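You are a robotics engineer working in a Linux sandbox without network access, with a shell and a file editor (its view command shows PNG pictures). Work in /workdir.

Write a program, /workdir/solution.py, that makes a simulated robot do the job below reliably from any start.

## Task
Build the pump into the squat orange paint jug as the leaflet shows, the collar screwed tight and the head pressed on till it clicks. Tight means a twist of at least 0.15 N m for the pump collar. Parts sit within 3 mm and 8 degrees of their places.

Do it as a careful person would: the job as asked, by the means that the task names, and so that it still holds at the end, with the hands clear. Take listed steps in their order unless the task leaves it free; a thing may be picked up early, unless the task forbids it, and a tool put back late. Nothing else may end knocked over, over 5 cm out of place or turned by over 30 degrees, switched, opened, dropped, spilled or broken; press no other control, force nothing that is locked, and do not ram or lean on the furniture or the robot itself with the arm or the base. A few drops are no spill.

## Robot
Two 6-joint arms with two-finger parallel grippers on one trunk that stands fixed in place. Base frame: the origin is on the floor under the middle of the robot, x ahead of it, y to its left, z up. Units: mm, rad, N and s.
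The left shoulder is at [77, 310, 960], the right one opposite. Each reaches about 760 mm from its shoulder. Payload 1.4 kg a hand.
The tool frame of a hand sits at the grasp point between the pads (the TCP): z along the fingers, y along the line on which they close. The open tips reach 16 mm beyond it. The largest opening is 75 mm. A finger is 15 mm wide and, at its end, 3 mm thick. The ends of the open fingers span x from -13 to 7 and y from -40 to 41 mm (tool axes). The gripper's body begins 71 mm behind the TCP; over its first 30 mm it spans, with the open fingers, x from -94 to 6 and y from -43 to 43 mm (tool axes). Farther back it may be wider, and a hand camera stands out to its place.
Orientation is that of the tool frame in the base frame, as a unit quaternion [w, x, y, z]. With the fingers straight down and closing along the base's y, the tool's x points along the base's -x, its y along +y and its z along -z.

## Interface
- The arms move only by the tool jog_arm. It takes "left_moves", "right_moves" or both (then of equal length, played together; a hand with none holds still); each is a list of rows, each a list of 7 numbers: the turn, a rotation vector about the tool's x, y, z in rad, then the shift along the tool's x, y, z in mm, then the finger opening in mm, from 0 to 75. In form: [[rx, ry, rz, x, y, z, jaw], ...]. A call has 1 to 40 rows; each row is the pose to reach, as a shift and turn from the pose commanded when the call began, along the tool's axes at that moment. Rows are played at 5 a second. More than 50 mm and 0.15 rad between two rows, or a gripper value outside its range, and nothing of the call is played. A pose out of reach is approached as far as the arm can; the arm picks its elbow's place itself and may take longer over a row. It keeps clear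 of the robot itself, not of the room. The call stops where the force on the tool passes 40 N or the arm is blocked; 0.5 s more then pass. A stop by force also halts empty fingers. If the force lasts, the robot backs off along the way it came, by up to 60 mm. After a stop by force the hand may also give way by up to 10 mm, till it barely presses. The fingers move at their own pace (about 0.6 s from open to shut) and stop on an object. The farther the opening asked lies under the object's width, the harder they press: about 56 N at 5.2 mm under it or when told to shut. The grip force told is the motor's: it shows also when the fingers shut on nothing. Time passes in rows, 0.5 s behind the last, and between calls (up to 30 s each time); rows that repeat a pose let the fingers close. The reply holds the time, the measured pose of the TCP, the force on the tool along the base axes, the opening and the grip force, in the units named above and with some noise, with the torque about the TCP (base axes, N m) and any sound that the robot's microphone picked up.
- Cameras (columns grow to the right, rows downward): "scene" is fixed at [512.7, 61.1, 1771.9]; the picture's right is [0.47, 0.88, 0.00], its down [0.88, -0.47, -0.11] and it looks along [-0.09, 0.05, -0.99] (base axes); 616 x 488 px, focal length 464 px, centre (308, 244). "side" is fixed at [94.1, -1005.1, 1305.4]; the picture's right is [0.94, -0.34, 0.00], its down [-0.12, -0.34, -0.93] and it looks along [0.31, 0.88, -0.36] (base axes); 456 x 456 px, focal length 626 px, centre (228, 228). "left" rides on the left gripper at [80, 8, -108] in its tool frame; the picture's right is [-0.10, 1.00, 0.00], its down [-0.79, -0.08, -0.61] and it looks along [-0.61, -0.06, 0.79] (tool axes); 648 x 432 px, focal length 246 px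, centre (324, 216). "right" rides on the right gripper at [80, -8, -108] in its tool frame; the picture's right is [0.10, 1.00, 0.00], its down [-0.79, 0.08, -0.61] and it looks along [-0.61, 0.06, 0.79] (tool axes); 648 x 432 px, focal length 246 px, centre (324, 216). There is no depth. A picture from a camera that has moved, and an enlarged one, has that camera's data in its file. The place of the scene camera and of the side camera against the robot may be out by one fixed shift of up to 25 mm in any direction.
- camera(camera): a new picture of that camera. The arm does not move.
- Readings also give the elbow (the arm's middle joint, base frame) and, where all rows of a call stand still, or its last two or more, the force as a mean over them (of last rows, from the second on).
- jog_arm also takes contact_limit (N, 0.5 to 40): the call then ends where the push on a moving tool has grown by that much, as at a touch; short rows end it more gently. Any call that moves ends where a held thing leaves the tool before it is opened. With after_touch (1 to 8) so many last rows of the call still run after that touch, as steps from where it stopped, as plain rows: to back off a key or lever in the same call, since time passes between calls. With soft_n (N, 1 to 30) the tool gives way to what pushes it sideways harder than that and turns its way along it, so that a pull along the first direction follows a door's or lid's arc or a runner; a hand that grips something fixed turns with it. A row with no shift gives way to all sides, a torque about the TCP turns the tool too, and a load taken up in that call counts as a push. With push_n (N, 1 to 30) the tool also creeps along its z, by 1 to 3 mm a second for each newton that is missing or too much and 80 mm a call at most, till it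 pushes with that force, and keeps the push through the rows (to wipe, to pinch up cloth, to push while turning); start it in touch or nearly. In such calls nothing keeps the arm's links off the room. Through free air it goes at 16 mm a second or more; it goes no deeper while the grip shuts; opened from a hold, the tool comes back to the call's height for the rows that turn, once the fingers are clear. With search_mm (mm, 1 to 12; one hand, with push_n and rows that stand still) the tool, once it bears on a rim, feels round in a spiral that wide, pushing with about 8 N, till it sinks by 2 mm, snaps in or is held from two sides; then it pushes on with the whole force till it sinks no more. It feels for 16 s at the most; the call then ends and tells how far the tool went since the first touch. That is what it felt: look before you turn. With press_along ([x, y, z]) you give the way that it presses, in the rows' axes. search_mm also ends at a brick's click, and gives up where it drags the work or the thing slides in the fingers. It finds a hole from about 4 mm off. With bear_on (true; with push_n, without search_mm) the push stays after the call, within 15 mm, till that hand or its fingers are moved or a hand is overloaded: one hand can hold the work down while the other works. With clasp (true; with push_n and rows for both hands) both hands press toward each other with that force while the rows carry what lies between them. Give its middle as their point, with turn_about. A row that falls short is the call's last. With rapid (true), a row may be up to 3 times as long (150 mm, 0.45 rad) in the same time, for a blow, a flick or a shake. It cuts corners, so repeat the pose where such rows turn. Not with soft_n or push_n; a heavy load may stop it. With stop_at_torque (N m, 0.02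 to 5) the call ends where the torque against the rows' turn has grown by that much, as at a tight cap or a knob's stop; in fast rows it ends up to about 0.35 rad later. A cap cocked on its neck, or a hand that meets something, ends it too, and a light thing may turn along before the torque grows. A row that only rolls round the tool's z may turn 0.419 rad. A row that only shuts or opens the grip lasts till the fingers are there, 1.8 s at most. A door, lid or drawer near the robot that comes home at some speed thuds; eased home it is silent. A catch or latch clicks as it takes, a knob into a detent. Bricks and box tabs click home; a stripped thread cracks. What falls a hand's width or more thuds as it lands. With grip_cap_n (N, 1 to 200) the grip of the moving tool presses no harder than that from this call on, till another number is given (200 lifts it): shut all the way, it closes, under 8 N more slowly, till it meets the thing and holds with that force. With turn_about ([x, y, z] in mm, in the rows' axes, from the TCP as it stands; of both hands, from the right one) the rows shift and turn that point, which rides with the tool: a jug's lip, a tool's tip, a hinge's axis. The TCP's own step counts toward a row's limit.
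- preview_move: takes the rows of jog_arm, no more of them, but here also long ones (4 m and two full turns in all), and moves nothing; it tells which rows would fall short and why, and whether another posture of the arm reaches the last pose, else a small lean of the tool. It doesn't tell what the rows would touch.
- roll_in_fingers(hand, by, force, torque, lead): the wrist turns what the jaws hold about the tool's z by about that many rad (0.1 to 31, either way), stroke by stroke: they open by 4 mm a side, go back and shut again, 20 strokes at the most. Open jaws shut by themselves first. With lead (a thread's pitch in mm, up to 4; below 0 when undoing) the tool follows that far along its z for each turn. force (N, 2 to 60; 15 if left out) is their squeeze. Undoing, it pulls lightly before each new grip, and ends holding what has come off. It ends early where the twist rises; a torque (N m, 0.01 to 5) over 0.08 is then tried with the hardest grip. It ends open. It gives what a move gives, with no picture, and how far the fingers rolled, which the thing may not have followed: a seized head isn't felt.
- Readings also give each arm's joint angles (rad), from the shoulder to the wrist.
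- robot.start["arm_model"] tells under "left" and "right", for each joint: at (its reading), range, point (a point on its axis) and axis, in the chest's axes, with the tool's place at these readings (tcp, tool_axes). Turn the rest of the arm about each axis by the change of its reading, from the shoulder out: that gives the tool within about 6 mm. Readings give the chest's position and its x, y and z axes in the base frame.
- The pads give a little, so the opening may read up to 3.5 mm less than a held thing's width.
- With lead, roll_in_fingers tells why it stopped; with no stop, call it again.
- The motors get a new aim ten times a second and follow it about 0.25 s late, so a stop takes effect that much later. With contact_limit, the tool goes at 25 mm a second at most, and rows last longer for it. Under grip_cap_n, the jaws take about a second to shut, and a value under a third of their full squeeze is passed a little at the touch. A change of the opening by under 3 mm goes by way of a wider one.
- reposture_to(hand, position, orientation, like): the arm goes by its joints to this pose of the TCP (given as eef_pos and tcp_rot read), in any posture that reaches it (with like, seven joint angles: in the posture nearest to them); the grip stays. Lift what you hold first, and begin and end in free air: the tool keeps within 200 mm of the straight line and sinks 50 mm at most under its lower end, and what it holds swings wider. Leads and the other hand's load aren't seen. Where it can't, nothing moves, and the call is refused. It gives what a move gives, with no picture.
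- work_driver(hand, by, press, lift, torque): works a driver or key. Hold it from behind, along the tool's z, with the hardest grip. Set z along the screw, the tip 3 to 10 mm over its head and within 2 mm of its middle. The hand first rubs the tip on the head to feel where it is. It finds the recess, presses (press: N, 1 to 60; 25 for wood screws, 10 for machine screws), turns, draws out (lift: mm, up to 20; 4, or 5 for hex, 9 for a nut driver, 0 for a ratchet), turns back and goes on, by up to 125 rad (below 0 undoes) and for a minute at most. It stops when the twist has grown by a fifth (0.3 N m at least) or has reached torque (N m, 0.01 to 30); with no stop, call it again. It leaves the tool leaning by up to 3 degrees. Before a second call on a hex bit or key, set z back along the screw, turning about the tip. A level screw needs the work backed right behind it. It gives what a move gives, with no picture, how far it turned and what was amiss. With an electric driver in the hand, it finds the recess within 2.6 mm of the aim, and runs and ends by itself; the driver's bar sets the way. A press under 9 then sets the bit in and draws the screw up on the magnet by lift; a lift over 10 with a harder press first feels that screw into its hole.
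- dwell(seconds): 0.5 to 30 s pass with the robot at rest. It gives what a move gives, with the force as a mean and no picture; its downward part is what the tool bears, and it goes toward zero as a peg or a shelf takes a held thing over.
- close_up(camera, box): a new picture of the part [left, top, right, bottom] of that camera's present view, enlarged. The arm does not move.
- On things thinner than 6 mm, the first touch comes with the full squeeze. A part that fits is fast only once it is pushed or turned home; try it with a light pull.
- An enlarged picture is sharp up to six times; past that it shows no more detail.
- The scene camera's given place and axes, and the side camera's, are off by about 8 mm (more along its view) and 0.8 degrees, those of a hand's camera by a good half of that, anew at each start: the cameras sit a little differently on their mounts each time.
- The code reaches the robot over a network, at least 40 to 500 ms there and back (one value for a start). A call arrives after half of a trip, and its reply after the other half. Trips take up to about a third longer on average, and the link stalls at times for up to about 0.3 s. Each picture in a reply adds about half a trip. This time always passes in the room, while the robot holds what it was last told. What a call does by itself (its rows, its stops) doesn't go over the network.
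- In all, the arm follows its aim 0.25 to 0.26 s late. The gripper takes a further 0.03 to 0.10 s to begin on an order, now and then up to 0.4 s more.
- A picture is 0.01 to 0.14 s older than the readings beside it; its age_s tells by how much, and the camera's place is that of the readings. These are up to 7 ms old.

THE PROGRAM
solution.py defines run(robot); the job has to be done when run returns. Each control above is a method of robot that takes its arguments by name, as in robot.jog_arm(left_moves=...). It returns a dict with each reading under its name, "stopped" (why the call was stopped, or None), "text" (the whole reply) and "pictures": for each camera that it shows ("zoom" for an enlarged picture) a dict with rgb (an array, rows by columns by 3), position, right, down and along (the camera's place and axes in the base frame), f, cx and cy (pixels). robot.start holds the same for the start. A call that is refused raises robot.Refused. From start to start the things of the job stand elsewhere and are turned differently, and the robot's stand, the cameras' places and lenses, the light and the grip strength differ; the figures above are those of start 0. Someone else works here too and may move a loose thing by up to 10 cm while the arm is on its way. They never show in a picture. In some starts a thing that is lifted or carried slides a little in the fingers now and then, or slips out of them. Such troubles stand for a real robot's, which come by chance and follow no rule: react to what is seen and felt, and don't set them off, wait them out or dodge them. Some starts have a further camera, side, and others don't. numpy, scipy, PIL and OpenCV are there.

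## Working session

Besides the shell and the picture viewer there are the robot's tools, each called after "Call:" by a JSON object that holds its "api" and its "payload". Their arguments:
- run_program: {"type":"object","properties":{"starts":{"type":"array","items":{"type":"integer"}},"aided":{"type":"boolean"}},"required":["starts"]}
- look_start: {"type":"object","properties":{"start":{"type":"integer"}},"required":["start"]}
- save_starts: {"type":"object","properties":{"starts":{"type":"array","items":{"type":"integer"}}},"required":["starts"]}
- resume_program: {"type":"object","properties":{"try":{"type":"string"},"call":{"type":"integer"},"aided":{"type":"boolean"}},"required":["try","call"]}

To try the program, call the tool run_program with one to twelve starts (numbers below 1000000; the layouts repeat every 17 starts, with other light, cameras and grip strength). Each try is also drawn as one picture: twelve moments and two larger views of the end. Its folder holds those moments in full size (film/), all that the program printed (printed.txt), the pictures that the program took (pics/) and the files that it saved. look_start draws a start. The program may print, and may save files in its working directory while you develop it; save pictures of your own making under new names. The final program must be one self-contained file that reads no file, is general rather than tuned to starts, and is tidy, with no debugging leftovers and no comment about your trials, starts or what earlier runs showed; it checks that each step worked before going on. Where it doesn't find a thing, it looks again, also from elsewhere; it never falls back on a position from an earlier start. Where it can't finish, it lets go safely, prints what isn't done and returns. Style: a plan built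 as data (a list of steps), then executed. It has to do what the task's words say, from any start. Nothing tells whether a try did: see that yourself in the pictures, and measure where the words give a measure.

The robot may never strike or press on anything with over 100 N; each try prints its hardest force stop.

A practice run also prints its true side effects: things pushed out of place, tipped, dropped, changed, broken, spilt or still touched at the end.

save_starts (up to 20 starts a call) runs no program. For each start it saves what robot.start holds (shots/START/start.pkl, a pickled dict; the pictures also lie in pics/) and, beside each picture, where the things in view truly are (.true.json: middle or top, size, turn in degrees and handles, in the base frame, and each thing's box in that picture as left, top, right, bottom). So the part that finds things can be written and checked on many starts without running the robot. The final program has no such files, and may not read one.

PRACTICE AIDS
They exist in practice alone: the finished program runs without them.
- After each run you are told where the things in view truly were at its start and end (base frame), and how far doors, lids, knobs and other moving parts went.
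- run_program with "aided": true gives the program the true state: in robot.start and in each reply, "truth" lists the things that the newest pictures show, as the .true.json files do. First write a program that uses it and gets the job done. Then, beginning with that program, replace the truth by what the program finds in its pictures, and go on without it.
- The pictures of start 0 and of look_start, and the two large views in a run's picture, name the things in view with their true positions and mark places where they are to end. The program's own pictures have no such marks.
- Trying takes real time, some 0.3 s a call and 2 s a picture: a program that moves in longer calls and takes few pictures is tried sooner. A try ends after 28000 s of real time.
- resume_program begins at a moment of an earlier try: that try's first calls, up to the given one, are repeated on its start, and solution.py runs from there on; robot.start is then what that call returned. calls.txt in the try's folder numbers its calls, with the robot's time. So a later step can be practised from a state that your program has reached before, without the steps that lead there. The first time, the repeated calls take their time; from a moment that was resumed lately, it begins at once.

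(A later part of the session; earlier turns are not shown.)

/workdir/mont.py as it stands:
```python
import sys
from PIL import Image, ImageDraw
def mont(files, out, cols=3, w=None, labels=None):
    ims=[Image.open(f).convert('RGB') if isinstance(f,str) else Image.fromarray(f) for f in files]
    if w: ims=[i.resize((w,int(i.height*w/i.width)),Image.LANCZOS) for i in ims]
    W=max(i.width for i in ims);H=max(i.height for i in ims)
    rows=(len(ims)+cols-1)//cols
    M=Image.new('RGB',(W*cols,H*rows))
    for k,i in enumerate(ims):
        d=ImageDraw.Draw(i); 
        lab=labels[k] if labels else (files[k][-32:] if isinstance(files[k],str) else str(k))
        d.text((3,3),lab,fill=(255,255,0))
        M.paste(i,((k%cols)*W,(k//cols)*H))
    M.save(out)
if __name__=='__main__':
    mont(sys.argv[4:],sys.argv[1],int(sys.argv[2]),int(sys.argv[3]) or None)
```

```bash
cd /workdir && grep -v "^  #[0-9]* \(drive\|settle\)" runs/028_start16/dev.log | grep -v "^p[0-9]" | cut -c1-200 | head -150
```

```text
===== 0 find the things
SPOT jug scene True [563.4 -61.1 740. ] yaw 0 [560.0, -56.0, 807.0]
SPOT board scene True [526.9 124.5 740. ] yaw -102 [528.0, 131.0, 787.0]
SPOT collar scene True [ 406.  -199.6  740. ] yaw -0 [406.0, -193.0, 756.0]
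SPOT ring scene False [  0.  -0. 740.] yaw -0 [552.0, -155.0, 746.0]
SPOT block scene True [ 573.6 -253.7  740. ] yaw -102 [572.0, -249.0, 758.0]
SPOT ring left True [ 503.7 -174.2  739.8] yaw -0 [552.0, -155.0, 746.0]
SAVED 0 at call 12
DONE 0 call 12 t 12.1 real 52
===== 1 put the barrel into the jug
GRIP barrel left lean 55 yaw -14
  #26 jaws l 0 -> 26.0 F [-1.9  0.9 -0.2] grip 26.1
  #55 bear l 7 push 0 asked [ -0.5   1.6 -18.1] err [ 0.6 -1.   4.2] F [ 1.5 -0.8  0.5] T10 [ 0.7  0.4 -0.2] w 26.0
  #57 bear l 13 push 0 asked [ -1.2   1.  -47.9] err [ 0.5 -0.4  2.7] F [0.3 0.5 1.1] T10 [ 0.4  0.3 -0.2] w 26.0
  #59 jaws l 40.4 -> 41.0 F [ 0.5 -1.   2.1] grip 0.0
STATE barrel world [544.4 -71.9 750.8] in jug [ 0.7 -0.4 12.3] tilt 0.1 yaw -130 truth [561.0, -57.0, 820.0] 0 [752.0, 889.0] -127.0 jug [560.0, -56.0, 807.0] -100.0
SAVED 1 at call 62
DONE 1 call 62 t 129.7 real 271
===== 2 put the ball into the barrel
GRIP ball left lean 45 yaw -24
  #71 jaws l 0 -> 12.9 F [ 0.3 -0.5  0. ] grip 13.4
  #87 bear l 4 push 0 asked [ 0.4  0.3 -2.9] err [ 0.  -0.1  2.7] F [-2.   0.8 -0.5] T10 [0.1 0.3 0.1] w 12.9
  #89 jaws l 28 -> 27.9 F [ 1.4 -1.2  0.4] grip 0.1
STATE ball world [543.5 -72.4 814.1] in jug [-0. -0. 74.] tilt 0.0 yaw -0 truth [559.0, -56.0, 821.0] 42 [810.0, 833.0] 149.0 jug [560.0, -56.0, 807.0] -100.0
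SAVED 2 at call 91
DONE 2 call 91 t 201.7 real 409
===== 3 put the spring on the ball
GRIP spring left lean 50 yaw -24
  #99 jaws l 0 -> 18.3 F [-0.6  0.3  1.2] grip 13.2
  #114 bear l 7 push 0 asked [  0.4   0.  -18. ] err [ 0.3 -0.8  2.2] F [0.  0.2 1.4] T10 [0.4 0.  0.8] w 18.3
  #116 bear l 5 push 0 asked [-0.3  0.8 -8.2] err [-0.1 -0.2  1.5] F [-0.5  0.   1.8] T10 [0.2 0.5 0.4] w 18.3
  #118 jaws l 32.6 -> 32.4 F [-1.8  0.6  0.7] grip 0.1
STATE spring world [544.3 -73.2 831.9] in jug [ 0. -0. 91.] tilt 0.0 yaw -0 truth [559.0, -56.0, 848.0] 0 [831.0, 865.0] 152.0 jug [560.0, -56.0, 807.0] -100.0
SAVED 3 at call 120
DONE 3 call 120 t 268.1 real 559
===== 4 put the piston on the spring
GRIP piston left lean 50 yaw -14
  #128 jaws l 0 -> 10.8 F [-0.9  0.3  1.1] grip 21.7
  #140 bear l 7 push 0 asked [  0.4   0.9 -18. ] err [ 0.6 -0.5  1.9] F [ 1.  -0.3  0.7] T10 [ 0.5 -0.3  0. ] w 10.8
  #142 bear l 5 push 0 asked [ -0.5  -0.  -11.4] err [ 0.9 -0.6 -0.4] F [-0.9 -0.4  1.9] T10 [0.3 0.4 0.3] w 10.8
  #144 jaws l 25.8 -> 25.8 F [-2.8  0.5  0.5] grip 0.1
STATE piston world [545.2 -73.6 866.6] in jug [ -0.8   0.2 125.5] tilt 0.3 yaw -130 truth [560.0, -57.0, 900.0] 0 [865.0, 935.0] 142.0 jug [560.0, -56.0, 807.0] -100.0
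SAVED 4 at call 147
DONE 4 call 147 t 328.2 real 655
===== 5 set the collar on the jug's neck
GRIP collar right lean 35 yaw 20
  #155 jaws r 0 -> 46.3 F [ 0.1 -0.4  1. ] grip 31.4
  #187 bear r 6 push 0 asked [ -0.4  -0.1 -13.1] err [-0.7  0.6  1.5] F [1.9 1.2 4.3] T10 [-1.2  1.2 -0.2] w 46.1
  #189 jaws r 62.2 -> 62.0 F [0.4 0.3 1.1] grip 0.0
STATE collar world [548.8 -72.  870.6] in jug [ -0.1   0.1 127.8] tilt 0.2 yaw 10 truth [560.0, -57.0, 884.0] 0 [868.0, 900.0] -102.0 jug [560.0, -57.0, 807.0] -100.0
SAVED 5 at call 192
DONE 5 call 192 t 429.5 real 855
===== 6 screw the collar tight
STROKE collar right lean 65 yaw 95 asked -180 gets -140
LABEL -102.8 sd 0.27 -100.0
  #205 jaws r 0 -> 46.3 F [ 5.5 -1.6  1.4] grip 32.3
  #206 bear r 2 push 4 asked [0. 0. 0.] err [-0.6 -0.3 -1.5] F [-3.3 -0.6  3.5] T10 [ 0.5 -0.1 -0.3] w 46.2
  #208 bear r 44 push 4 asked [-5.8 16.   1.5] err [-3.4  0.5 -1.9] F [-1.5 -2.4  3.7] T10 [-3.1  1.6  0.5] w 45.8
LABEL -102.9 sd 0.23 -101.0
SCREW left 522 z 126.32 Tz 0.05 F [-1.5 -2.4  3.7]
  #211 bear r 3 push 3 asked [0. 0. 0.] err [ 0.1 -0.4  2.2] F [3.1 4.2 2.3] T10 [-1.3  2.  -0.4] w 46.1
  #212 jaws r 75 -> 74.7 F [2.9 2.9 0.4] grip 0.0
  #218 jaws r 0 -> 46.8 F [3.1 0.3 0.5] grip 32.4
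  #219 bear r 2 push 4 asked [0. 0. 0.] err [-0.  -0.3 -1.4] F [-1.6  0.   2.6] T10 [ 0.7 -1.1 -0.2] w 46.8
  #221 bear r 44 push 4 asked [-6.7 13.8  1.4] err [ 0.1  3.4 -1.4] F [-3.9 -4.3  3.4] T10 [ 0.  -0.8  0.4] w 46.7
LABEL -104.9 sd 0.23 -103.0
SCREW left 385 z 124.82 Tz 0.04 F [-3.9 -4.3  3.4]
  #224 bear r 3 push 3 asked [0. 0. 0.] err [ 0.3 -0.9  2. ] F [0.  2.8 1. ] T10 [ 1.5 -1.6  0.1] w 46.7
  #225 jaws r 75 -> 74.7 F [-3.2 -2.7  0.8] grip 0.1
  #231 jaws r 0 -> 47.3 F [-1.7  0.1  0. ] grip 32.3
  #232 bear r 2 push 4 asked [0. 0. 0.] err [ 0.   0.  -1.8] F [0.7 1.1 3.3] T10 [-0.1  1.7  0.5] w 47.3
  #234 bear r 44 push 4 asked [-7.2 15.7  1.8] err [-0.9  3.  -1. ] F [-1.8 -3.5  2.2] T10 [-1.7  1.5  0.4] w 47.3
LABEL -107.0 sd 0.23 -105.0
SCREW left 249 z 123.28 Tz 0.04 F [-1.8 -3.5  2.2]
  #237 bear r 3 push 3 asked [0. 0. 0.] err [ 0.6 -0.7  2.1] F [-0.4 -0.7  0.7] T10 [-0.4 -0.6 -0.4] w 47.3
  #238 jaws r 75 -> 74.9 F [-1.  -3.3 -0.2] grip 0.0
TROUBLE step 6 call 241 pic 100 Trouble('the collar has not run home')
STROKE collar right lean 60 yaw 90 asked -180 gets -130
LABEL -107.0 sd 0.23 -105.0
  #257 jaws r 0 -> 46.0 F [ 0.9 -1.7  0.5] grip 32.1
  #258 bear r 2 push 4 asked [0. 0. 0.] err [ 0.  -0.9 -1.5] F [ 2.5 -0.4  3.5] T10 [ 0.6  1.7 -0.2] w 46.0
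  #259 bear r 30 push 4 asked [-8.1  8.7  1.5] err [-2.3 -0.  -2.9] F [-2.6 -1.9  4.4] T10 [ 1.5 -1.1  0.8] w 46.0
LABEL -107.1 sd 0.22 -105.0
SCREW left 114 z 122.17 Tz 0.08 F [-2.6 -1.9  4.4]
  #262 bear r 2 push 8 asked [-0.4 -0.1  1.7] err [-0.3  0.5 -3.2] F [3.3 1.3 5.4] T10 [ 0.3 -1.2  0.5] w 46.0
  #263 bear r 6 push 8 asked [0.4 0.8 3.2] err [ 0.2 -0.9 -3.6] F [-0.8 -1.9  6.6] T10 [ 0.7 -1.2  0.5] w 46.0
LABEL -107.1 sd 0.22 -105.0
SCREW left 16 z 122.03 Tz 0.05 F [-0.8 -1.9  6.6]
  #266 bear r 2 push 8 asked [-0.4 -0.6  1.9] err [ 0.7  0.9 -1.3] F [2.3 1.1 7.3] T10 [ 0.  -0.7  0. ] w 46.0
  #267 bear r 6 push 8 asked [-0.4  0.3  1.3] err [ 0.6  0.3 -1.7] F [-1.3 -1.2  7.6] T10 [-2.7  2.   0.5] w 45.9
LABEL -107.2 sd 0.22 -105.0
SCREW left 3 z 122.02 Tz 0.05 F [-1.3 -1.2  7.6]
  #270 bear r 2 push 8 asked [-0.4 -0.8  1.9] err [-0.2  2.5 -1.6] F [ 1.1 -1.3  7.4] T10 [-1.5  0.9  0.8] w 45.9
  #271 bear r 6 push 8 asked [ 0.7 -1.3  1.6] err [ 0.5  1.1 -1.7] F [ 0.6 -1.4  7.3] T10 [-2.2  1.1  0.6] w 45.9
LABEL -107.1 sd 0.21 -105.0
SCREW left 2 z 121.94 Tz 0.06 F [ 0.6 -1.4  7.3]
  #274 bear r 2 push 8 asked [-0.5 -0.4  2. ] err [-0.1  2.2 -1.5] F [3.9 3.4 8. ] T10 [-1.7  2.   0. ] w 45.9
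  #275 bear r 5 push 8 asked [ 0.6 -1.2  1.5] err [ 0.5  1.5 -2. ] F [0.8 0.1 8.4] T10 [-2.7  2.8  0.2] w 45.9
LABEL -107.1 sd 0.22 -105.0
SCREW left -5 z 121.78 Tz 0.02 F [0.8 0.1 8.4]
  #278 bear r 3 push 3 asked [0. 0. 0.] err [ 1.2 -1.2  3.5] F [-1.9  0.4  1. ] T10 [ 0.9 -1.1  0. ] w 45.9
  #279 jaws r 75 -> 75.0 F [-1.1 -1.8 -0.4] grip 0.2
  #285 jaws r 0 -> 46.7 F [ 0.9 -0.1 -0.1] grip 32.0
  #286 bear r 2 push 8 asked [0. 0. 0.] err [ 0.1 -0.5 -3.4] F [2.5 0.3 8.8] T10 [-0.6  0.5  0. ] w 46.7
  #287 bear r 6 push 8 asked [-1.5  0.7  3.4] err [-0.3 -1.  -3.7] F [1.9 0.4 6.4] T10 [ 1.7 -2.8  0.8] w 46.2
LABEL -107.3 sd 0.21 -105.0
SCREW left -19 z 121.73 Tz 0.08 F [1.9 0.4 6.4]
  #290 bear r 2 push 8 asked [-0.5 -0.4  1.1] err [-0.4  0.5 -1.5] F [-0.6  1.1  4.7] T10 [ 1.1 -0.6  1. ] w 46.2
  #291 bear r 6 push 8 asked [-0.9 -0.2  1.5] err [-0.4  0.2 -1.4] F [1.6 0.2 7.5] T10 [ 0.6 -1.2  2.1] w 46.0
LABEL -114.0 sd 0.21 -112.0
SCREW left -24 z 121.81 Tz 0.21 F [1.6 0.2 7.5]
  #294 bear r 3 push 3 asked [0. 0. 0.] err [ 0.6 -0.1  2.8] F [-4.3 -0.1 -0.9] T10 [ 0.3 -0.6 -0.9] w 46.0
  #295 jaws r 75 -> 74.9 F [-2.8 -0.5 -0.8] grip 0.1
STATE collar world [555.  -67.6 863.8] in jug [  0.1   0.4 121.8] tilt 0.2 yaw 10 truth [561.0, -53.0, 877.0] 0 [861.0, 893.0] 57.0 jug [561.0, -53.0, 807.0] -112.0
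SAVED 6 at call 298
DONE 6 call 298 t 687.9 real 1408
===== 7 put the dose ring on the stem
GRIP ring right lean 45 yaw 20
  #307 jaws r 0 -> 22.0 F [-2.7 -0.9  1.8] grip 16.6
  #328 bear r 7 push 0 asked [  0.1   0.1 -18. ] err [-1.6  1.2 -3. ] F [-3.8 -2.1  0.2] T10 [ 0.8 -0.7  0. ] w 21.8
  #330 bear r 8 push 0 asked [  1.4  -1.2 -22.7] err [-1.1  1.7 -2.5] F [0.5 0.6 0.9] T10 [0.4 0.9 0.1] w 21.8
  #332 jaws r 36.7 -> 36.8 F [-1.9 -1.6  0.4] grip 0.1
STATE ring world [556.1 -67.2 895.9] in jug [  0.3   0.3 153.7] tilt 0.2 yaw 0 truth [561.0, -53.0, 900.0] 0 [893.0, 906.0] 159.0 jug [561.0, -53.0, 807.0] -112.0
SAVED 7 at call 335
DONE 7 call 335 t 772.1 real 1548
===== 8 press the head on till it clicks
LABEL -115.0 sd 0.26 -112.0
GRIP head right lean 45 yaw 35
  #345 jaws r 0 -> 30.9 F [-0.7 -0.4  1.5] grip 53.9
  #365 bear r 5 push 0 asked [-0.6 -0.4 -9. ] err [1.4 0.3 3.2] F [3.5 2.3 1.7] T10 [-0.1  0.5  0.1] w 30.9
  #367 bear r 21 push 9 asked [  0.    0.  -10.6] err [-0.4 -0.8  3.5] F [-1.5  1.1  0.7] T10 [-0.3  0.8 -0.3] w 30.9
  #369 EVENT jog_arm ['heard: snap']
  #369 bear r 21 push 14 asked [ 0.   0.  -4.1] err [-0.9 -0.1  0.3] F [-2.7 -0.6 -1. ] T10 [ 0.1  0.  -0.3] w 30.9
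  #371 jaws r 46.6 -> 47.2 F [0.7 0.1 0.4] grip 0.0
STATE head world [555.5 -65.5 925.5] in jug [  0.4   0.1 183. ] tilt 0.4 yaw -63 truth [538.0, -67.0, 937.0] 0 [923.0, 951.0] -60.0 jug [561.0, -53.0, 807.0] -112.0
SAVED 8 at call 374
DONE 8 call 374 t 868.1 real 1730
===== 9 turn the spout over the label
LABEL -114.7 sd 0.26 -112.0
STROKE head right lean 45 yaw 53 asked -52 gets -52
  #389 jaws r 0 -> 31.3 F [-1.2 -0.5  0.8] grip 53.9
  #390 bear r 21 push 1 asked [-3.1  5.2  0. ] err [0.4 1.3 1. ] F [-3.  -1.6  0.2] T10 [ 0.1 -0.3  0.3] w 31.3
  #391 jaws r 46.6 -> 46.2 F [-0.5 -0.9  0.8] grip 0.1
LABEL -114.9 sd 0.25 -112.0
STATE head world [555.1 -66.6 925.5] in jug [  0.2   0.1 183. ] tilt 0.4 yaw -113 truth [536.0, -44.0, 937.0] 0 [922.0, 951.0] -111.0 jug [561.0, -53.0, 807.0] -112.0
SAVED 9 at call 395
DONE 9 call 395 t 910.5 real 1799
===== 10 take the hands clear
SAVED 10 at call 397
DONE 10 call 397 t 928.5 real 1810
```

View /workdir/runs/028_start16/film.png

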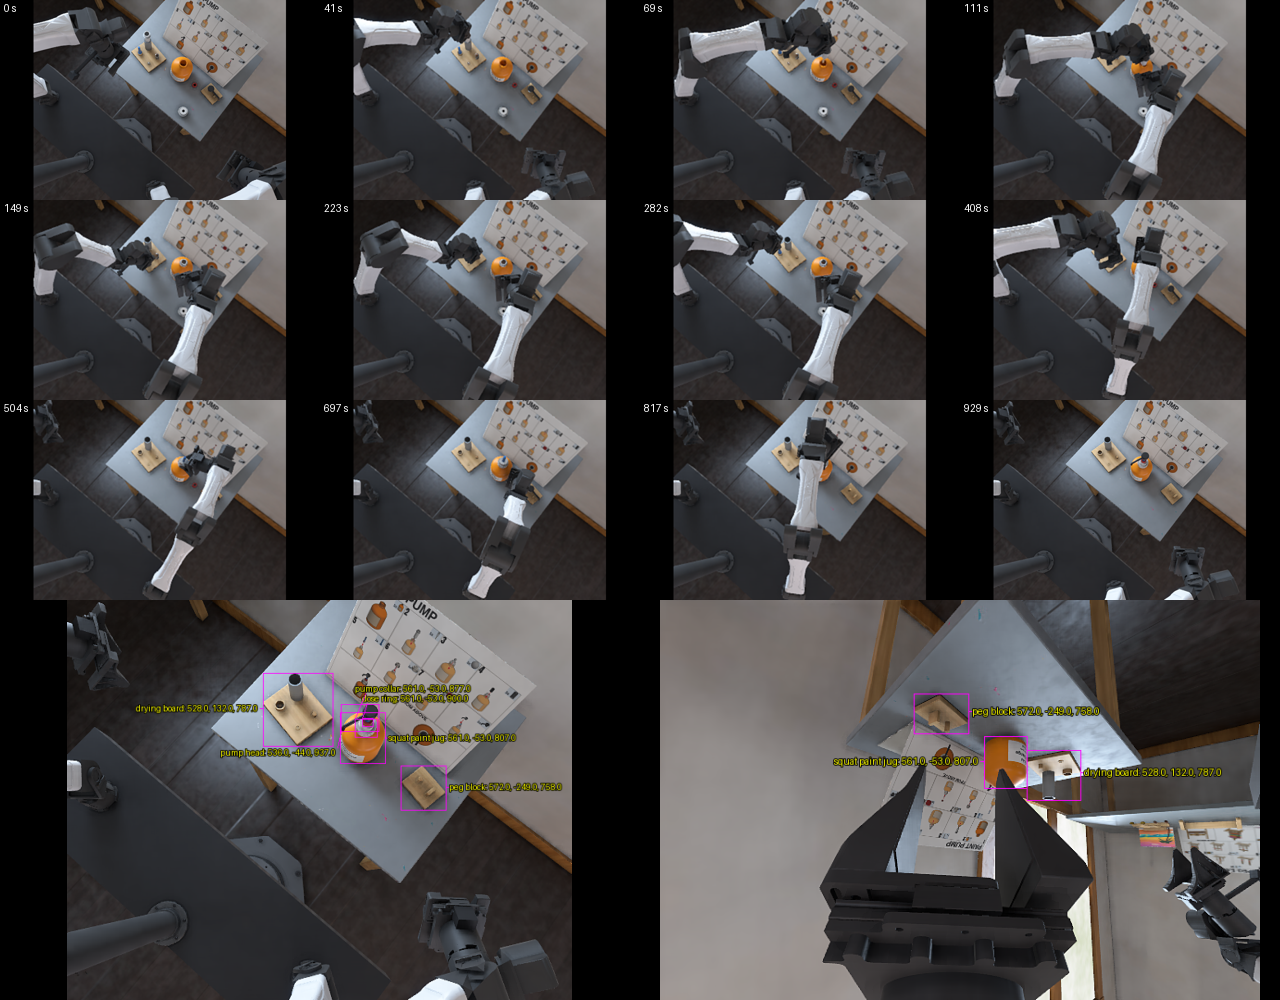

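```bash
cd /workdir && ls -la --time-style=full-iso runs/027_start16/p000.jpg runs/027_start3/p000.jpg runs/027_start16/dev.log runs/027_start3/dev.log | cut -c24-; head -20 runs/028_start16/calls.txt | cut -c1-150; grep -c "^p[0-9]" runs/028_start16/dev.log; grep "^p[0-9]" runs/028_start16/dev.log | awk '{s+=$5} END {print s}'; grep "settle" runs/028_start16/dev.log | cut -c1-130
```

```text
t  1910 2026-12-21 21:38:58.935208045 +0000 runs/027_start16/dev.log
t 39136 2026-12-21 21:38:12.775206110 +0000 runs/027_start16/p000.jpg
t  1627 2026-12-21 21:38:50.559207694 +0000 runs/027_start3/dev.log
t 41742 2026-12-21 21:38:13.248929687 +0000 runs/027_start3/p000.jpg
1 7.6 s jog_arm
2 12.1 s jog_arm
3 12.2 s camera
4 12.6 s close_up
5 14.6 s close_up
6 16.5 s close_up
7 18.3 s close_up
8 20.0 s close_up
9 21.9 s camera
10 22.3 s close_up
11 24.1 s close_up
12 24.8 s close_up
13 35.2 s jog_arm
14 35.4 s camera
15 40.5 s jog_arm
16 40.6 s close_up
17 43.8 s jog_arm
18 45.3 s jog_arm
19 45.5 s close_up
20 48.5 s jog_arm
161
239.2
  #15 settle l True calls 1 from [-20.9 -39.4  25.8] left [-1.5 -0.4 -0.9] tol 2.0 2.5
  #18 settle l True calls 2 from [-2.5 -1.9  9.3] left [ 0.3 -0.8  1.9] tol 1.5 2.5
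  #25 settle l True calls 6 from [ 0.6 -0.4  6.2] left [ 0.  -0.5  0.9] tol 1.0 1.0
  #36 settle l True calls 3 from [-4.2  2.9 13.8] left [-0.2  0.9 -0.7] tol 2.1 2.5
  #41 settle l True calls 3 from [-0.4  0.5 60.5] left [-0.1 -0.1  0.6] tol 0.7 2.5
  #48 settle l True calls 5 from [-1.3 -3.8  1. ] left [ 0.5 -0.5 -0.6] tol 0.7 2.5
  #52 settle l True calls 2 from [-0.3 -1.4 -0.6] left [ 0.5 -0.2 -0.2] tol 0.7 2.5
  #65 settle l True calls 1 from [ 5.8 -3.1 35.6] left [ 0.7 -1.2  0.6] tol 2.0 2.5
  #67 settle l True calls 1 from [ 0.9 -0.9 12.6] left [-1.   0.1 -0.6] tol 1.5 2.5
  #70 settle l True calls 2 from [-0.9  0.3  3.5] left [-0.3  0.4  0.8] tol 1.0 1.0
  #81 settle l True calls 2 from [-6.8  1.7 16.2] left [-0.7  0.1 -0.4] tol 1.0 2.5
  #84 settle l True calls 1 from [-1.7 -2.  -0.9] left [-0.2 -0.  -1.4] tol 1.0 2.5
  #94 settle l True calls 1 from [10.2 -3.3 34.9] left [ 0.5  0.3 -0.3] tol 2.0 2.5
  #96 settle l True calls 1 from [ 1.4  2.7 10. ] left [-0.7 -0.4  0.1] tol 1.5 2.5
  #98 settle l True calls 1 from [-0.8 -0.4  5.3] left [ 0.6  0.4 -0.2] tol 1.0 1.0
  #107 settle l True calls 1 from [-0.4 -0.9 22. ] left [ 0.8  0.2 -0.7] tol 0.8 2.5
  #111 settle l True calls 2 from [-1.  -1.8 -1.3] left [-0.8 -0.  -0.7] tol 0.8 2.5
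  #123 settle l True calls 1 from [ 3.7 -1.  36.5] left [-0.4 -0.2 -0.1] tol 2.0 2.5
  #125 settle l True calls 1 from [ 1.1  1.2 12.8] left [ 0.2 -0.9 -0.9] tol 1.5 2.5
  #127 settle l True calls 1 from [ 0.  -0.3  3.9] left [-0.5  0.3 -0.5] tol 1.0 1.0
  #137 settle l True calls 2 from [-1.1  0.9 14.4] left [ 0.1 -0.5  1.1] tol 0.8 2.5
  #150 settle r True calls 1 from [ 0.9  3.8 31.3] left [ 0.   0.8 -0.8] tol 2.0 2.5
  #152 settle r True calls 1 from [-0.3  2.2 27.8] left [-0.8 -0.  -1.2] tol 1.5 2.5
  #154 settle r True calls 1 from [-0.7 -0.7  2.4] left [0.5 0.5 0.7] tol 1.0 1.0
  #164 settle r True calls 1 from [-0.2 -1.  13.7] left [ 1.3 -0.1 -1.6] tol 2.1 2.5
  #169 settle r True calls 3 from [ 1.1  1.  24.4] left [-0.3  0.4 -0.3] tol 0.7 2.5
  #175 settle r True calls 4 from [-0.2  1.4  0.7] left [-0.5 -0.3 -2.1] tol 0.7 2.5
  #181 settle r True calls 4 from [-0.4 -1.2 -2.3] left [ 0.  -0.3 -1.5] tol 0.7 2.5
  #184 settle r True calls 1 from [-0.4  0.2 32.8] left [-0.1  0.2  0.5] tol 0.6 2.5
  #197 settle r True calls 1 from [-5.8 -1.5 26.7] left [-0.8  1.   1.6] tol 2.0 2.5
  #199 settle r True calls 1 from [ 2.2 -0.6 30.8] left [ 0.8 -0.4 -2.2] tol 1.5 2.5
  #204 settle r True calls 4 from [ 2.  -0.8  3.2] left [ 1.1 -0.3  0.3] tol 1.0 1.0
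  #217 settle r True calls 3 from [-5.2  1.4  2.2] left [-0.4  0.4 -0.1] tol 1.2 2
  #230 settle r True calls 3 from [2.  2.3 1.3] left [0.1 0.3 0.1] tol 1.2 2
  #247 settle r True calls 3 from [ 0.2 -0.3 30.3] left [-0.6 -0.4 -1.5] tol 2.0 2.5
  #249 settle r True calls 1 from [-0.2 -1.4 27.4] left [-0.3  0.3 -0.6] tol 1.5 2.5
  #256 settle r True calls 6 from [ 0.5 -1.2  4.9] left [-0.   0.2  0.4] tol 1.0 1.0
  #284 settle r True calls 3 from [-3.1  4.1  4.7] left [-0.8  0.7 -1.1] tol 1.2 2
  #301 settle r True calls 1 from [ 3.1 -1.3 31.2] left [ 0.2 -0.6  0.3] tol 2.0 2.5
  #304 settle r True calls 2 from [ 0.8 -0.6 11.7] left [1.4 0.3 2.3] tol 1.5 2.5
  #306 settle r True calls 1 from [0.8 1.2 6.8] left [0.1 0.7 1. ] tol 1.0 1.0
  #317 settle r True calls 3 from [-0.   5.6 17.8] left [-0.1  0.2 -0.1] tol 0.7 2.5
  #321 settle r True calls 2 from [ 0.6 -1.2 -0.3] left [ 0.5 -0.1 -0.6] tol 0.7 2.5
  #325 settle r True calls 2 from [-0.4  1.2 -0.3] left [ 0.   0.1 -0.1] tol 0.7 2.5
  #339 settle r True calls 1 from [-3.2  1.2 28.9] left [-1.1  1.4 -0.6] tol 2.0 2.5
  #342 settle r True calls 2 from [-1.6  1.  13.6] left [-0.3  1.2  1.1] tol 1.5 2.5
  #344 settle r True calls 1 from [0.2 0.5 5.5] left [-0.2 -0.1 -0.5] tol 1.0 1.0
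  #357 settle r True calls 4 from [ 0.3  0.9 15.1] left [ 0.5 -0.2  1.4] tol 0.6 2.5
  #362 settle r True calls 3 from [-0.1  1.5  1.9] left [0.  0.  0.9] tol 0.6 2.5
  #379 settle r True calls 2 from [ 1.8 -1.4 29.6] left [ 1.  -0.   2.4] tol 2.0 2.5
  #381 settle r True calls 1 from [ 1.8 -0.3 18.1] left [ 0.2  0.2 -1. ] tol 1.5 2.5
  #388 settle r True calls 6 from [ 0.1 -0.   4.2] left [ 0.1 -0.3 -0.9] tol 1.0 1.0
```

```bash
cd /workdir && sed -n '/===== 1/,/===== 3/p' runs/028_start16/dev.log | grep -v settle | cut -c1-210
```

```text
===== 1 put the barrel into the jug
GRIP barrel left lean 55 yaw -14
  #13 drive l 22 asked [ 247.5 -250.6  -43. ] err [-2.4 -2.4 -4.3] F [-2.   0.6  0.4] w 56.1 q3 1.9
p008 #14 left f245 1.7s dtool [ -8.2 -40.2  -0.8] jug:149/0.95 barrel:192/0.93 head:28/0.91 board:72/0.92 leftF:69/0.99 leftF:66/0.98
  #15 drive l 11 asked [ 20.9  38.8 -25.5] err [-1.5 -0.4 -0.9] F [-2.9  0.3  0.3] w 40.3 q3 1.9
p009 #16 left f680 1.6s dtool [-0.4 -1.5 -0.7] barrel:498/0.95 leftF:135/0.94 leftF:114/0.92
p010 #19 left f869 1.5s dtool [ 0.3  0.3 -0.7] barrel:569/0.95 leftF:157/0.93 leftF:141/0.88
  #26 jaws l 0 -> 26.0 F [-1.9  0.9 -0.2] grip 26.1
  #27 drive l 20 asked [ -0.   0. 100.] err [-0.8  0.7 -0.9] F [ 0.3  1.1 -1.6] w 26.0 q3 1.7
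p011 #28 left f757 1.5s dtool [ 0. -0. -0.] held [ 0.1  0.1 -0.1 -0.2  0.2  0.3] barrel:535/0.94 leftF:96/0.98 leftF:82/0.96
  #29 drive l 14 asked [  -7.9 -214.6   44.9] err [-0.9  1.8 -0.8] F [-4.   3.6 -2.4] w 26.0 q3 1.0
  #30 drive r 19 asked [185.9 239.4 -35.7] err [-2.   2.4 -1.7] F [-3.   0.2 -0.5] w 75.2 q3 1.9
p012 #31 right f245 1.6s dtool [-8.9  3.5  3.4] held [ 0.5 -0.  -0.3 -0.2 -0.2  0.2] jug:138/0.92 barrel:119/0.90 ball:12/0.87 spring:25/0.88 piston:37/0.97 board:135/0.98 rightF:64/0.99 rightF:68/0.94
p013 #32 left f245 1.5s dtool [ 0.5 -0.7  0.3] held [-0.2  0.1 -0.   0.2  0.6 -0.3] barrel:244/0.97 leftF:64/0.99 leftF:63/0.99
p014 #33 right f680 0.5s dtool [0.5 1.4 0. ] held [ 0.1  0.  -0.2  0.  -0.2 -0. ] jug:232/0.94 barrel:210/0.95 spring:14/0.92 piston:77/0.97 board:212/0.97 rightF:107/0.93 rightF:164/0.96
  #34 drive l 6 asked [  3.7  -4.9 -13.8] err [-0.3  1.5 -5.5] F [-1.7  1.4 -0.3] w 26.0 q3 1.0
p015 #37 right f1473 1.5s dtool [ 0.   0.1 -0.5] held [ 0.1 -0.   0.   0.  -0.2 -0. ] jug:485/0.97 barrel:131/0.99 board:13/0.98 rightF:76/0.94
p016 #38 left f906 1.5s dtool [ 0.  -0.1  0.1] held [-0.  -0.   0.1  0.   0.1 -0. ] barrel:306/0.95
  #39 drive l 13 asked [ -0.5  -0.2 -60.6] err [ 1.5 -2.3  1.1] F [-0.2  0.4  0.8] w 26.0 q3 1.2
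p017 #42 right f1473 1.8s dtool [0.1 0.2 0.1] held [-0.2 -0.   0.5  0.2 -0.1 -0.3] jug:423/0.98 barrel:213/0.94 board:13/0.99 rightF:76/0.94
p018 #43 left f914 1.5s dtool [-1.2 -1.9  1.2] held [ 0.7  0.1 -0.2 -0.1 -0.5  0.2] jug:423/0.95 barrel:253/0.93 block:22/0.88
p019 #49 right f1473 1.7s dtool [-0.1  0.3 -0. ] held [ 0.1  0.   0.1  0.  -0.1 -0. ] jug:421/0.97 barrel:211/0.94 board:11/0.99 rightF:76/0.94
p020 #50 left f920 1.8s dtool [-0.7 -1.   0.3] held [-0.  -0.  -0.2 -0.   0.1  0. ] jug:407/0.95 barrel:254/0.93 block:18/0.89
p021 #53 right f1473 1.8s dtool [-0.1  0.3 -0. ] held [ 0.   0.   0.2  0.  -0.1 -0. ] jug:426/0.98 barrel:213/0.93 board:13/0.99 rightF:75/0.95
p022 #54 left f920 1.7s dtool [-0.4 -0.9  0.3] held [ 0.  -0.  -0.2 -0.   0.  -0. ] jug:410/0.95 barrel:255/0.94 block:26/0.86
  #55 bear l 7 push 0 asked [ -0.5   1.6 -18.1] err [ 0.6 -1.   4.2] F [ 1.5 -0.8  0.5] T10 [ 0.7  0.4 -0.2] w 26.0
p023 #56 right f1348 1.6s dtool [-0.2  0.   0.3] held [-1.4  0.  -1.  -0.   0.9  0. ] barrel:360/0.93 leftF:36/0.57 leftF:128/0.84 rightF:175/0.93
  #57 bear l 13 push 0 asked [ -1.2   1.  -47.9] err [ 0.5 -0.4  2.7] F [0.3 0.5 1.1] T10 [ 0.4  0.3 -0.2] w 26.0
p024 #58 right f1378 1.7s dtool [ 0.1  0.  -0.1] held [ 0.1 -0.   0.6 -0.1  0.4  0.1] jug:310/0.96 barrel:291/0.95 board:19/0.99 leftF:35/0.59 leftF:148/0.87 rightF:102/0.94
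  #59 jaws l 40.4 -> 41.0 F [ 0.5 -1.   2.1] grip 0.0
  #60 drive l 8 asked [-0.   0.  31.2] err [-0.1 -1.  -0.6] F [-0.3  0.8 -1.7] w 41.0 q3 1.3
p025 #61 right f1153 1.4s dtool [ 0.7  0.3 -0.2] jug:183/0.92 barrel:368/0.96 spring:50/0.91 board:154/0.98 rightF:93/0.94
p026 #62 left f614 1.3s dtool [0.6 0.4 0.5] jug:196/0.93 barrel:354/0.95 head:93/0.94 block:41/0.90 leftF:28/0.98 leftF:13/0.98
STATE barrel world [544.4 -71.9 750.8] in jug [ 0.7 -0.4 12.3] tilt 0.1 yaw -130 truth [561.0, -57.0, 820.0] 0 [752.0, 889.0] -127.0 jug [560.0, -56.0, 807.0] -100.0
SAVED 1 at call 62
DONE 1 call 62 t 129.7 real 271
===== 2 put the ball into the barrel
GRIP ball left lean 45 yaw -24
  #63 drive l 21 asked [ -67.8  156.7 -111.8] err [ 3.6 -2.2  4.2] F [ 0.9 -0.4 -1.8] w 44.1 q3 2.0
p027 #64 left f245 1.4s dtool [2.2 0.9 1.4] jug:81/0.94 ball:19/0.89 spring:40/0.88 piston:98/0.96 ring:30/0.98 head:65/0.90 board:331/0.97 block:55/0.97 leftF:69/0.99 leftF:66/1.00
  #65 drive l 9 asked [ -5.6   3.2 -35.5] err [ 0.7 -1.2  0.6] F [-0.2 -0.9  1.6] w 27.7 q3 2.1
p028 #66 left f684 1.3s dtool [ 0.1  0.4 -0.3] jug:67/0.89 ball:52/0.85 spring:75/0.85 board:305/0.95 leftF:124/0.96 leftF:108/0.98
  #67 drive l 5 asked [ -0.9   0.9 -12.5] err [-1.   0.1 -0.6] F [-0.2 -0.5  1.2] w 27.7 q3 2.1
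p029 #68 left f884 1.4s dtool [ 0.2  0.2 -0.9] jug:51/0.84 ball:67/0.75 spring:83/0.79 board:159/0.96 leftF:174/0.91 leftF:155/0.97
  #71 jaws l 0 -> 12.9 F [ 0.3 -0.5  0. ] grip 13.4
  #72 drive l 10 asked [-0.  0. 40.] err [-1.2 -0.  -0.6] F [ 0.1  0.3 -1.8] w 12.9 q3 2.1
p030 #73 left f768 1.5s dtool [0.6 1.3 1.1] held [-0.7  0.  -0.5 -0.  -0.   0. ] jug:94/0.91 ball:44/0.97 spring:91/0.81 board:258/0.98 leftF:151/0.90 leftF:137/0.93
  #74 drive r 18 asked [-155.7 -247.9   38.2] err [-0.9 -0.3  1.8] F [ 1.3 -1.4  0.4] w 75.2 q3 2.0
  #75 drive l 23 asked [  65.7 -159.5  116. ] err [-0.4  2.6  0.5] F [ 1.2 -1.1 -0.7] w 12.9 q3 1.0
  #76 drive r 16 asked [128.8 223.3 -36.2] err [ 0.1  1.  -2. ] F [-2.6 -0.8 -0.3] w 75.2 q3 1.8
p031 #77 right f245 1.5s dtool [-4.8  1.   2.9] held [-1.7  0.  -1.6 -0.  -0.1  0. ] jug:87/0.96 barrel:63/0.89 spring:24/0.87 piston:35/0.96 ring:43/0.95 head:80/0.90 board:139/0.98 block:21/0.99 leftF:14/1.00
p032 #78 left f245 1.5s dtool [-3.8 -5.9  2.2] held [ 1.8  0.   1.2 -0.   0.2  0. ] jug:73/0.94 barrel:120/0.93 ball:14/0.98 ring:34/0.94 head:76/0.95 block:81/0.98 leftF:65/0.96 leftF:65/0.99
p033 #79 right f1273 1.6s dtool [ 0.8  0.2 -0.3] held [-0.5  0.   0.5 -0.  -0.2  0. ] jug:131/0.92 barrel:333/0.94 ball:23/0.87 leftF:80/1.00 rightF:146/0.92
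  #80 drive l 6 asked [  7.   -1.5 -16.2] err [ 0.6 -1.   2. ] F [-3.6  0.9  0.2] w 12.9 q3 1.0
p034 #82 right f1473 1.5s dtool [ 0.   0.1 -0.4] held [-0.4  0.   0.2 -0.  -0.1  0. ] jug:164/0.93 barrel:365/0.92 ball:22/0.76 leftF:92/1.00 rightF:115/0.90
p035 #83 left f973 1.5s dtool [-0.7 -1.4  0.7] held [ 0.4  0.   0.1 -0.   0.1  0. ] jug:130/0.86 barrel:466/0.93 ball:56/0.92 leftF:136/0.86 leftF:121/0.88
p036 #85 right f1473 1.6s dtool [ 0.2  0.3 -0. ] held [-0.2 -0.   0.  -0.  -0.   0. ] jug:164/0.93 barrel:363/0.92 ball:24/0.83 leftF:92/0.99 rightF:111/0.90
p037 #86 left f973 1.6s dtool [ 0.3 -0.2  0.2] held [ 0.2 -0.   0.1  0.   0.  -0. ] jug:139/0.90 barrel:452/0.96 ball:55/0.96 leftF:137/0.85 leftF:121/0.89
  #87 bear l 4 push 0 asked [ 0.4  0.3 -2.9] err [ 0.  -0.1  2.7] F [-2.   0.8 -0.5] T10 [0.1 0.3 0.1] w 12.9
p038 #88 right f1473 1.6s dtool [ 0.2  0.2 -0.1] held [-0.9  0.  -1.7 -0.   0.   0. ] jug:163/0.94 barrel:377/0.92 ball:14/0.88 leftF:93/0.99 rightF:115/0.91
  #89 jaws l 28 -> 27.9 F [ 1.4 -1.2  0.4] grip 0.1
  #90 drive l 9 asked [-0.  0. 33.] err [-0.7  0.4 -3.2] F [-1.3  0.5 -1.7] w 27.9 q3 0.9
p039 #91 right f1473 1.6s dtool [-0.  -0.2 -0.2] jug:107/0.91 barrel:383/0.94 ball:55/0.42 rightF:103/0.90
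STATE ball world [543.5 -72.4 814.1] in jug [-0. -0. 74.] tilt 0.0 yaw -0 truth [559.0, -56.0, 821.0] 42 [810.0, 833.0] 149.0 jug [560.0, -56.0, 807.0] -100.0
SAVED 2 at call 91
DONE 2 call 91 t 201.7 real 409
===== 3 put the spring on the ball
===== 10 take the hands clear
  #396 drive l 24 asked [-213.5  321.3  -37.6] err [ 1.7  1.  -1.6] F [0.9 1.7 0.5] w 74.5 q3 2.1
  #397 drive r 26 asked [-247.5 -333.2  -10.5] err [ 0.1 -3.1  1.1] F [ 1.6 -1.   1.2] w 46.2 q3 2.0
SAVED 10 at call 397
DONE 10 call 397 t 928.5 real 1810
finished: calls 397 t 928.5 real 1810
```

```bash
cd /workdir && sed -n '1,/===== 1/p' runs/028_start16/dev.log | cut -c1-250; python3 mont.py v/m.png 2 600 runs/028_start16/p00[3567].jpg
```

```text
===== 0 find the things
  #1 drive l 21 asked [ -0.4 255.6 -22.7] err [ 0.3 -0.2  1.2] F [0.9 0.5 0.8] w 75.1 q3 2.1
  #2 drive r 16 asked [ 41.4  63.8 -43.2] err [ 0.2 -1.3  1.7] F [ 1.7 -0.6  0.3] w 75.2 q3 2.1
p000 #4 scene f1711 1.3s dtool jug:225/0.96
SPOT jug scene True [563.4 -61.1 740. ] yaw 0 [560.0, -56.0, 807.0]
p001 #5 scene f2202 1.6s dtool jug:47/1.00 barrel:186/0.92 ball:24/0.94 spring:84/0.94 piston:113/0.95 board:652/0.96
SPOT board scene True [526.9 124.5 740. ] yaw -102 [528.0, 131.0, 787.0]
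p002 #6 scene f2828 1.6s dtool collar:327/0.91
SPOT collar scene True [ 406.  -199.6  740. ] yaw -0 [406.0, -193.0, 756.0]
p003 #7 scene f2807 1.2s dtool ring:122/0.65
SPOT ring scene False [  0.  -0. 740.] yaw -0 [552.0, -155.0, 746.0]
p004 #8 scene f2807 1.6s dtool head:267/0.91 block:281/0.96
SPOT block scene True [ 573.6 -253.7  740. ] yaw -102 [572.0, -249.0, 758.0]
p005 #10 left f1473 1.6s dtool [-25.3  -3.2   2.3] jug:158/0.87 ball:14/0.93 spring:32/0.89 collar:49/0.98 ring:56/0.95 head:178/0.96 board:58/0.98 block:155/0.85 leftF:165/0.92
SPOT ring left True [ 503.7 -174.2  739.8] yaw -0 [552.0, -155.0, 746.0]
p006 #11 left f707 0.5s dtool [-0.4 -3.1  0. ] jug:79/0.92 barrel:151/0.95 ball:14/0.85 spring:40/0.94 piston:74/0.97 collar:115/0.94 ring:28/0.90 head:87/0.94 board:385/0.98 block:73/0.98 leftF:153/0.98
p007 #12 right f518 1.7s dtool [-26.5   1.9  -6.5] jug:146/0.70 ball:12/0.82 spring:20/0.87 piston:42/0.95 collar:134/0.54 ring:45/0.90 head:102/0.85 board:146/0.91 block:103/0.87 rightF:101/0.99 rightF:78/0.96
SAVED 0 at call 12
DONE 0 call 12 t 12.1 real 52
===== 1 put the barrel into the jug
```

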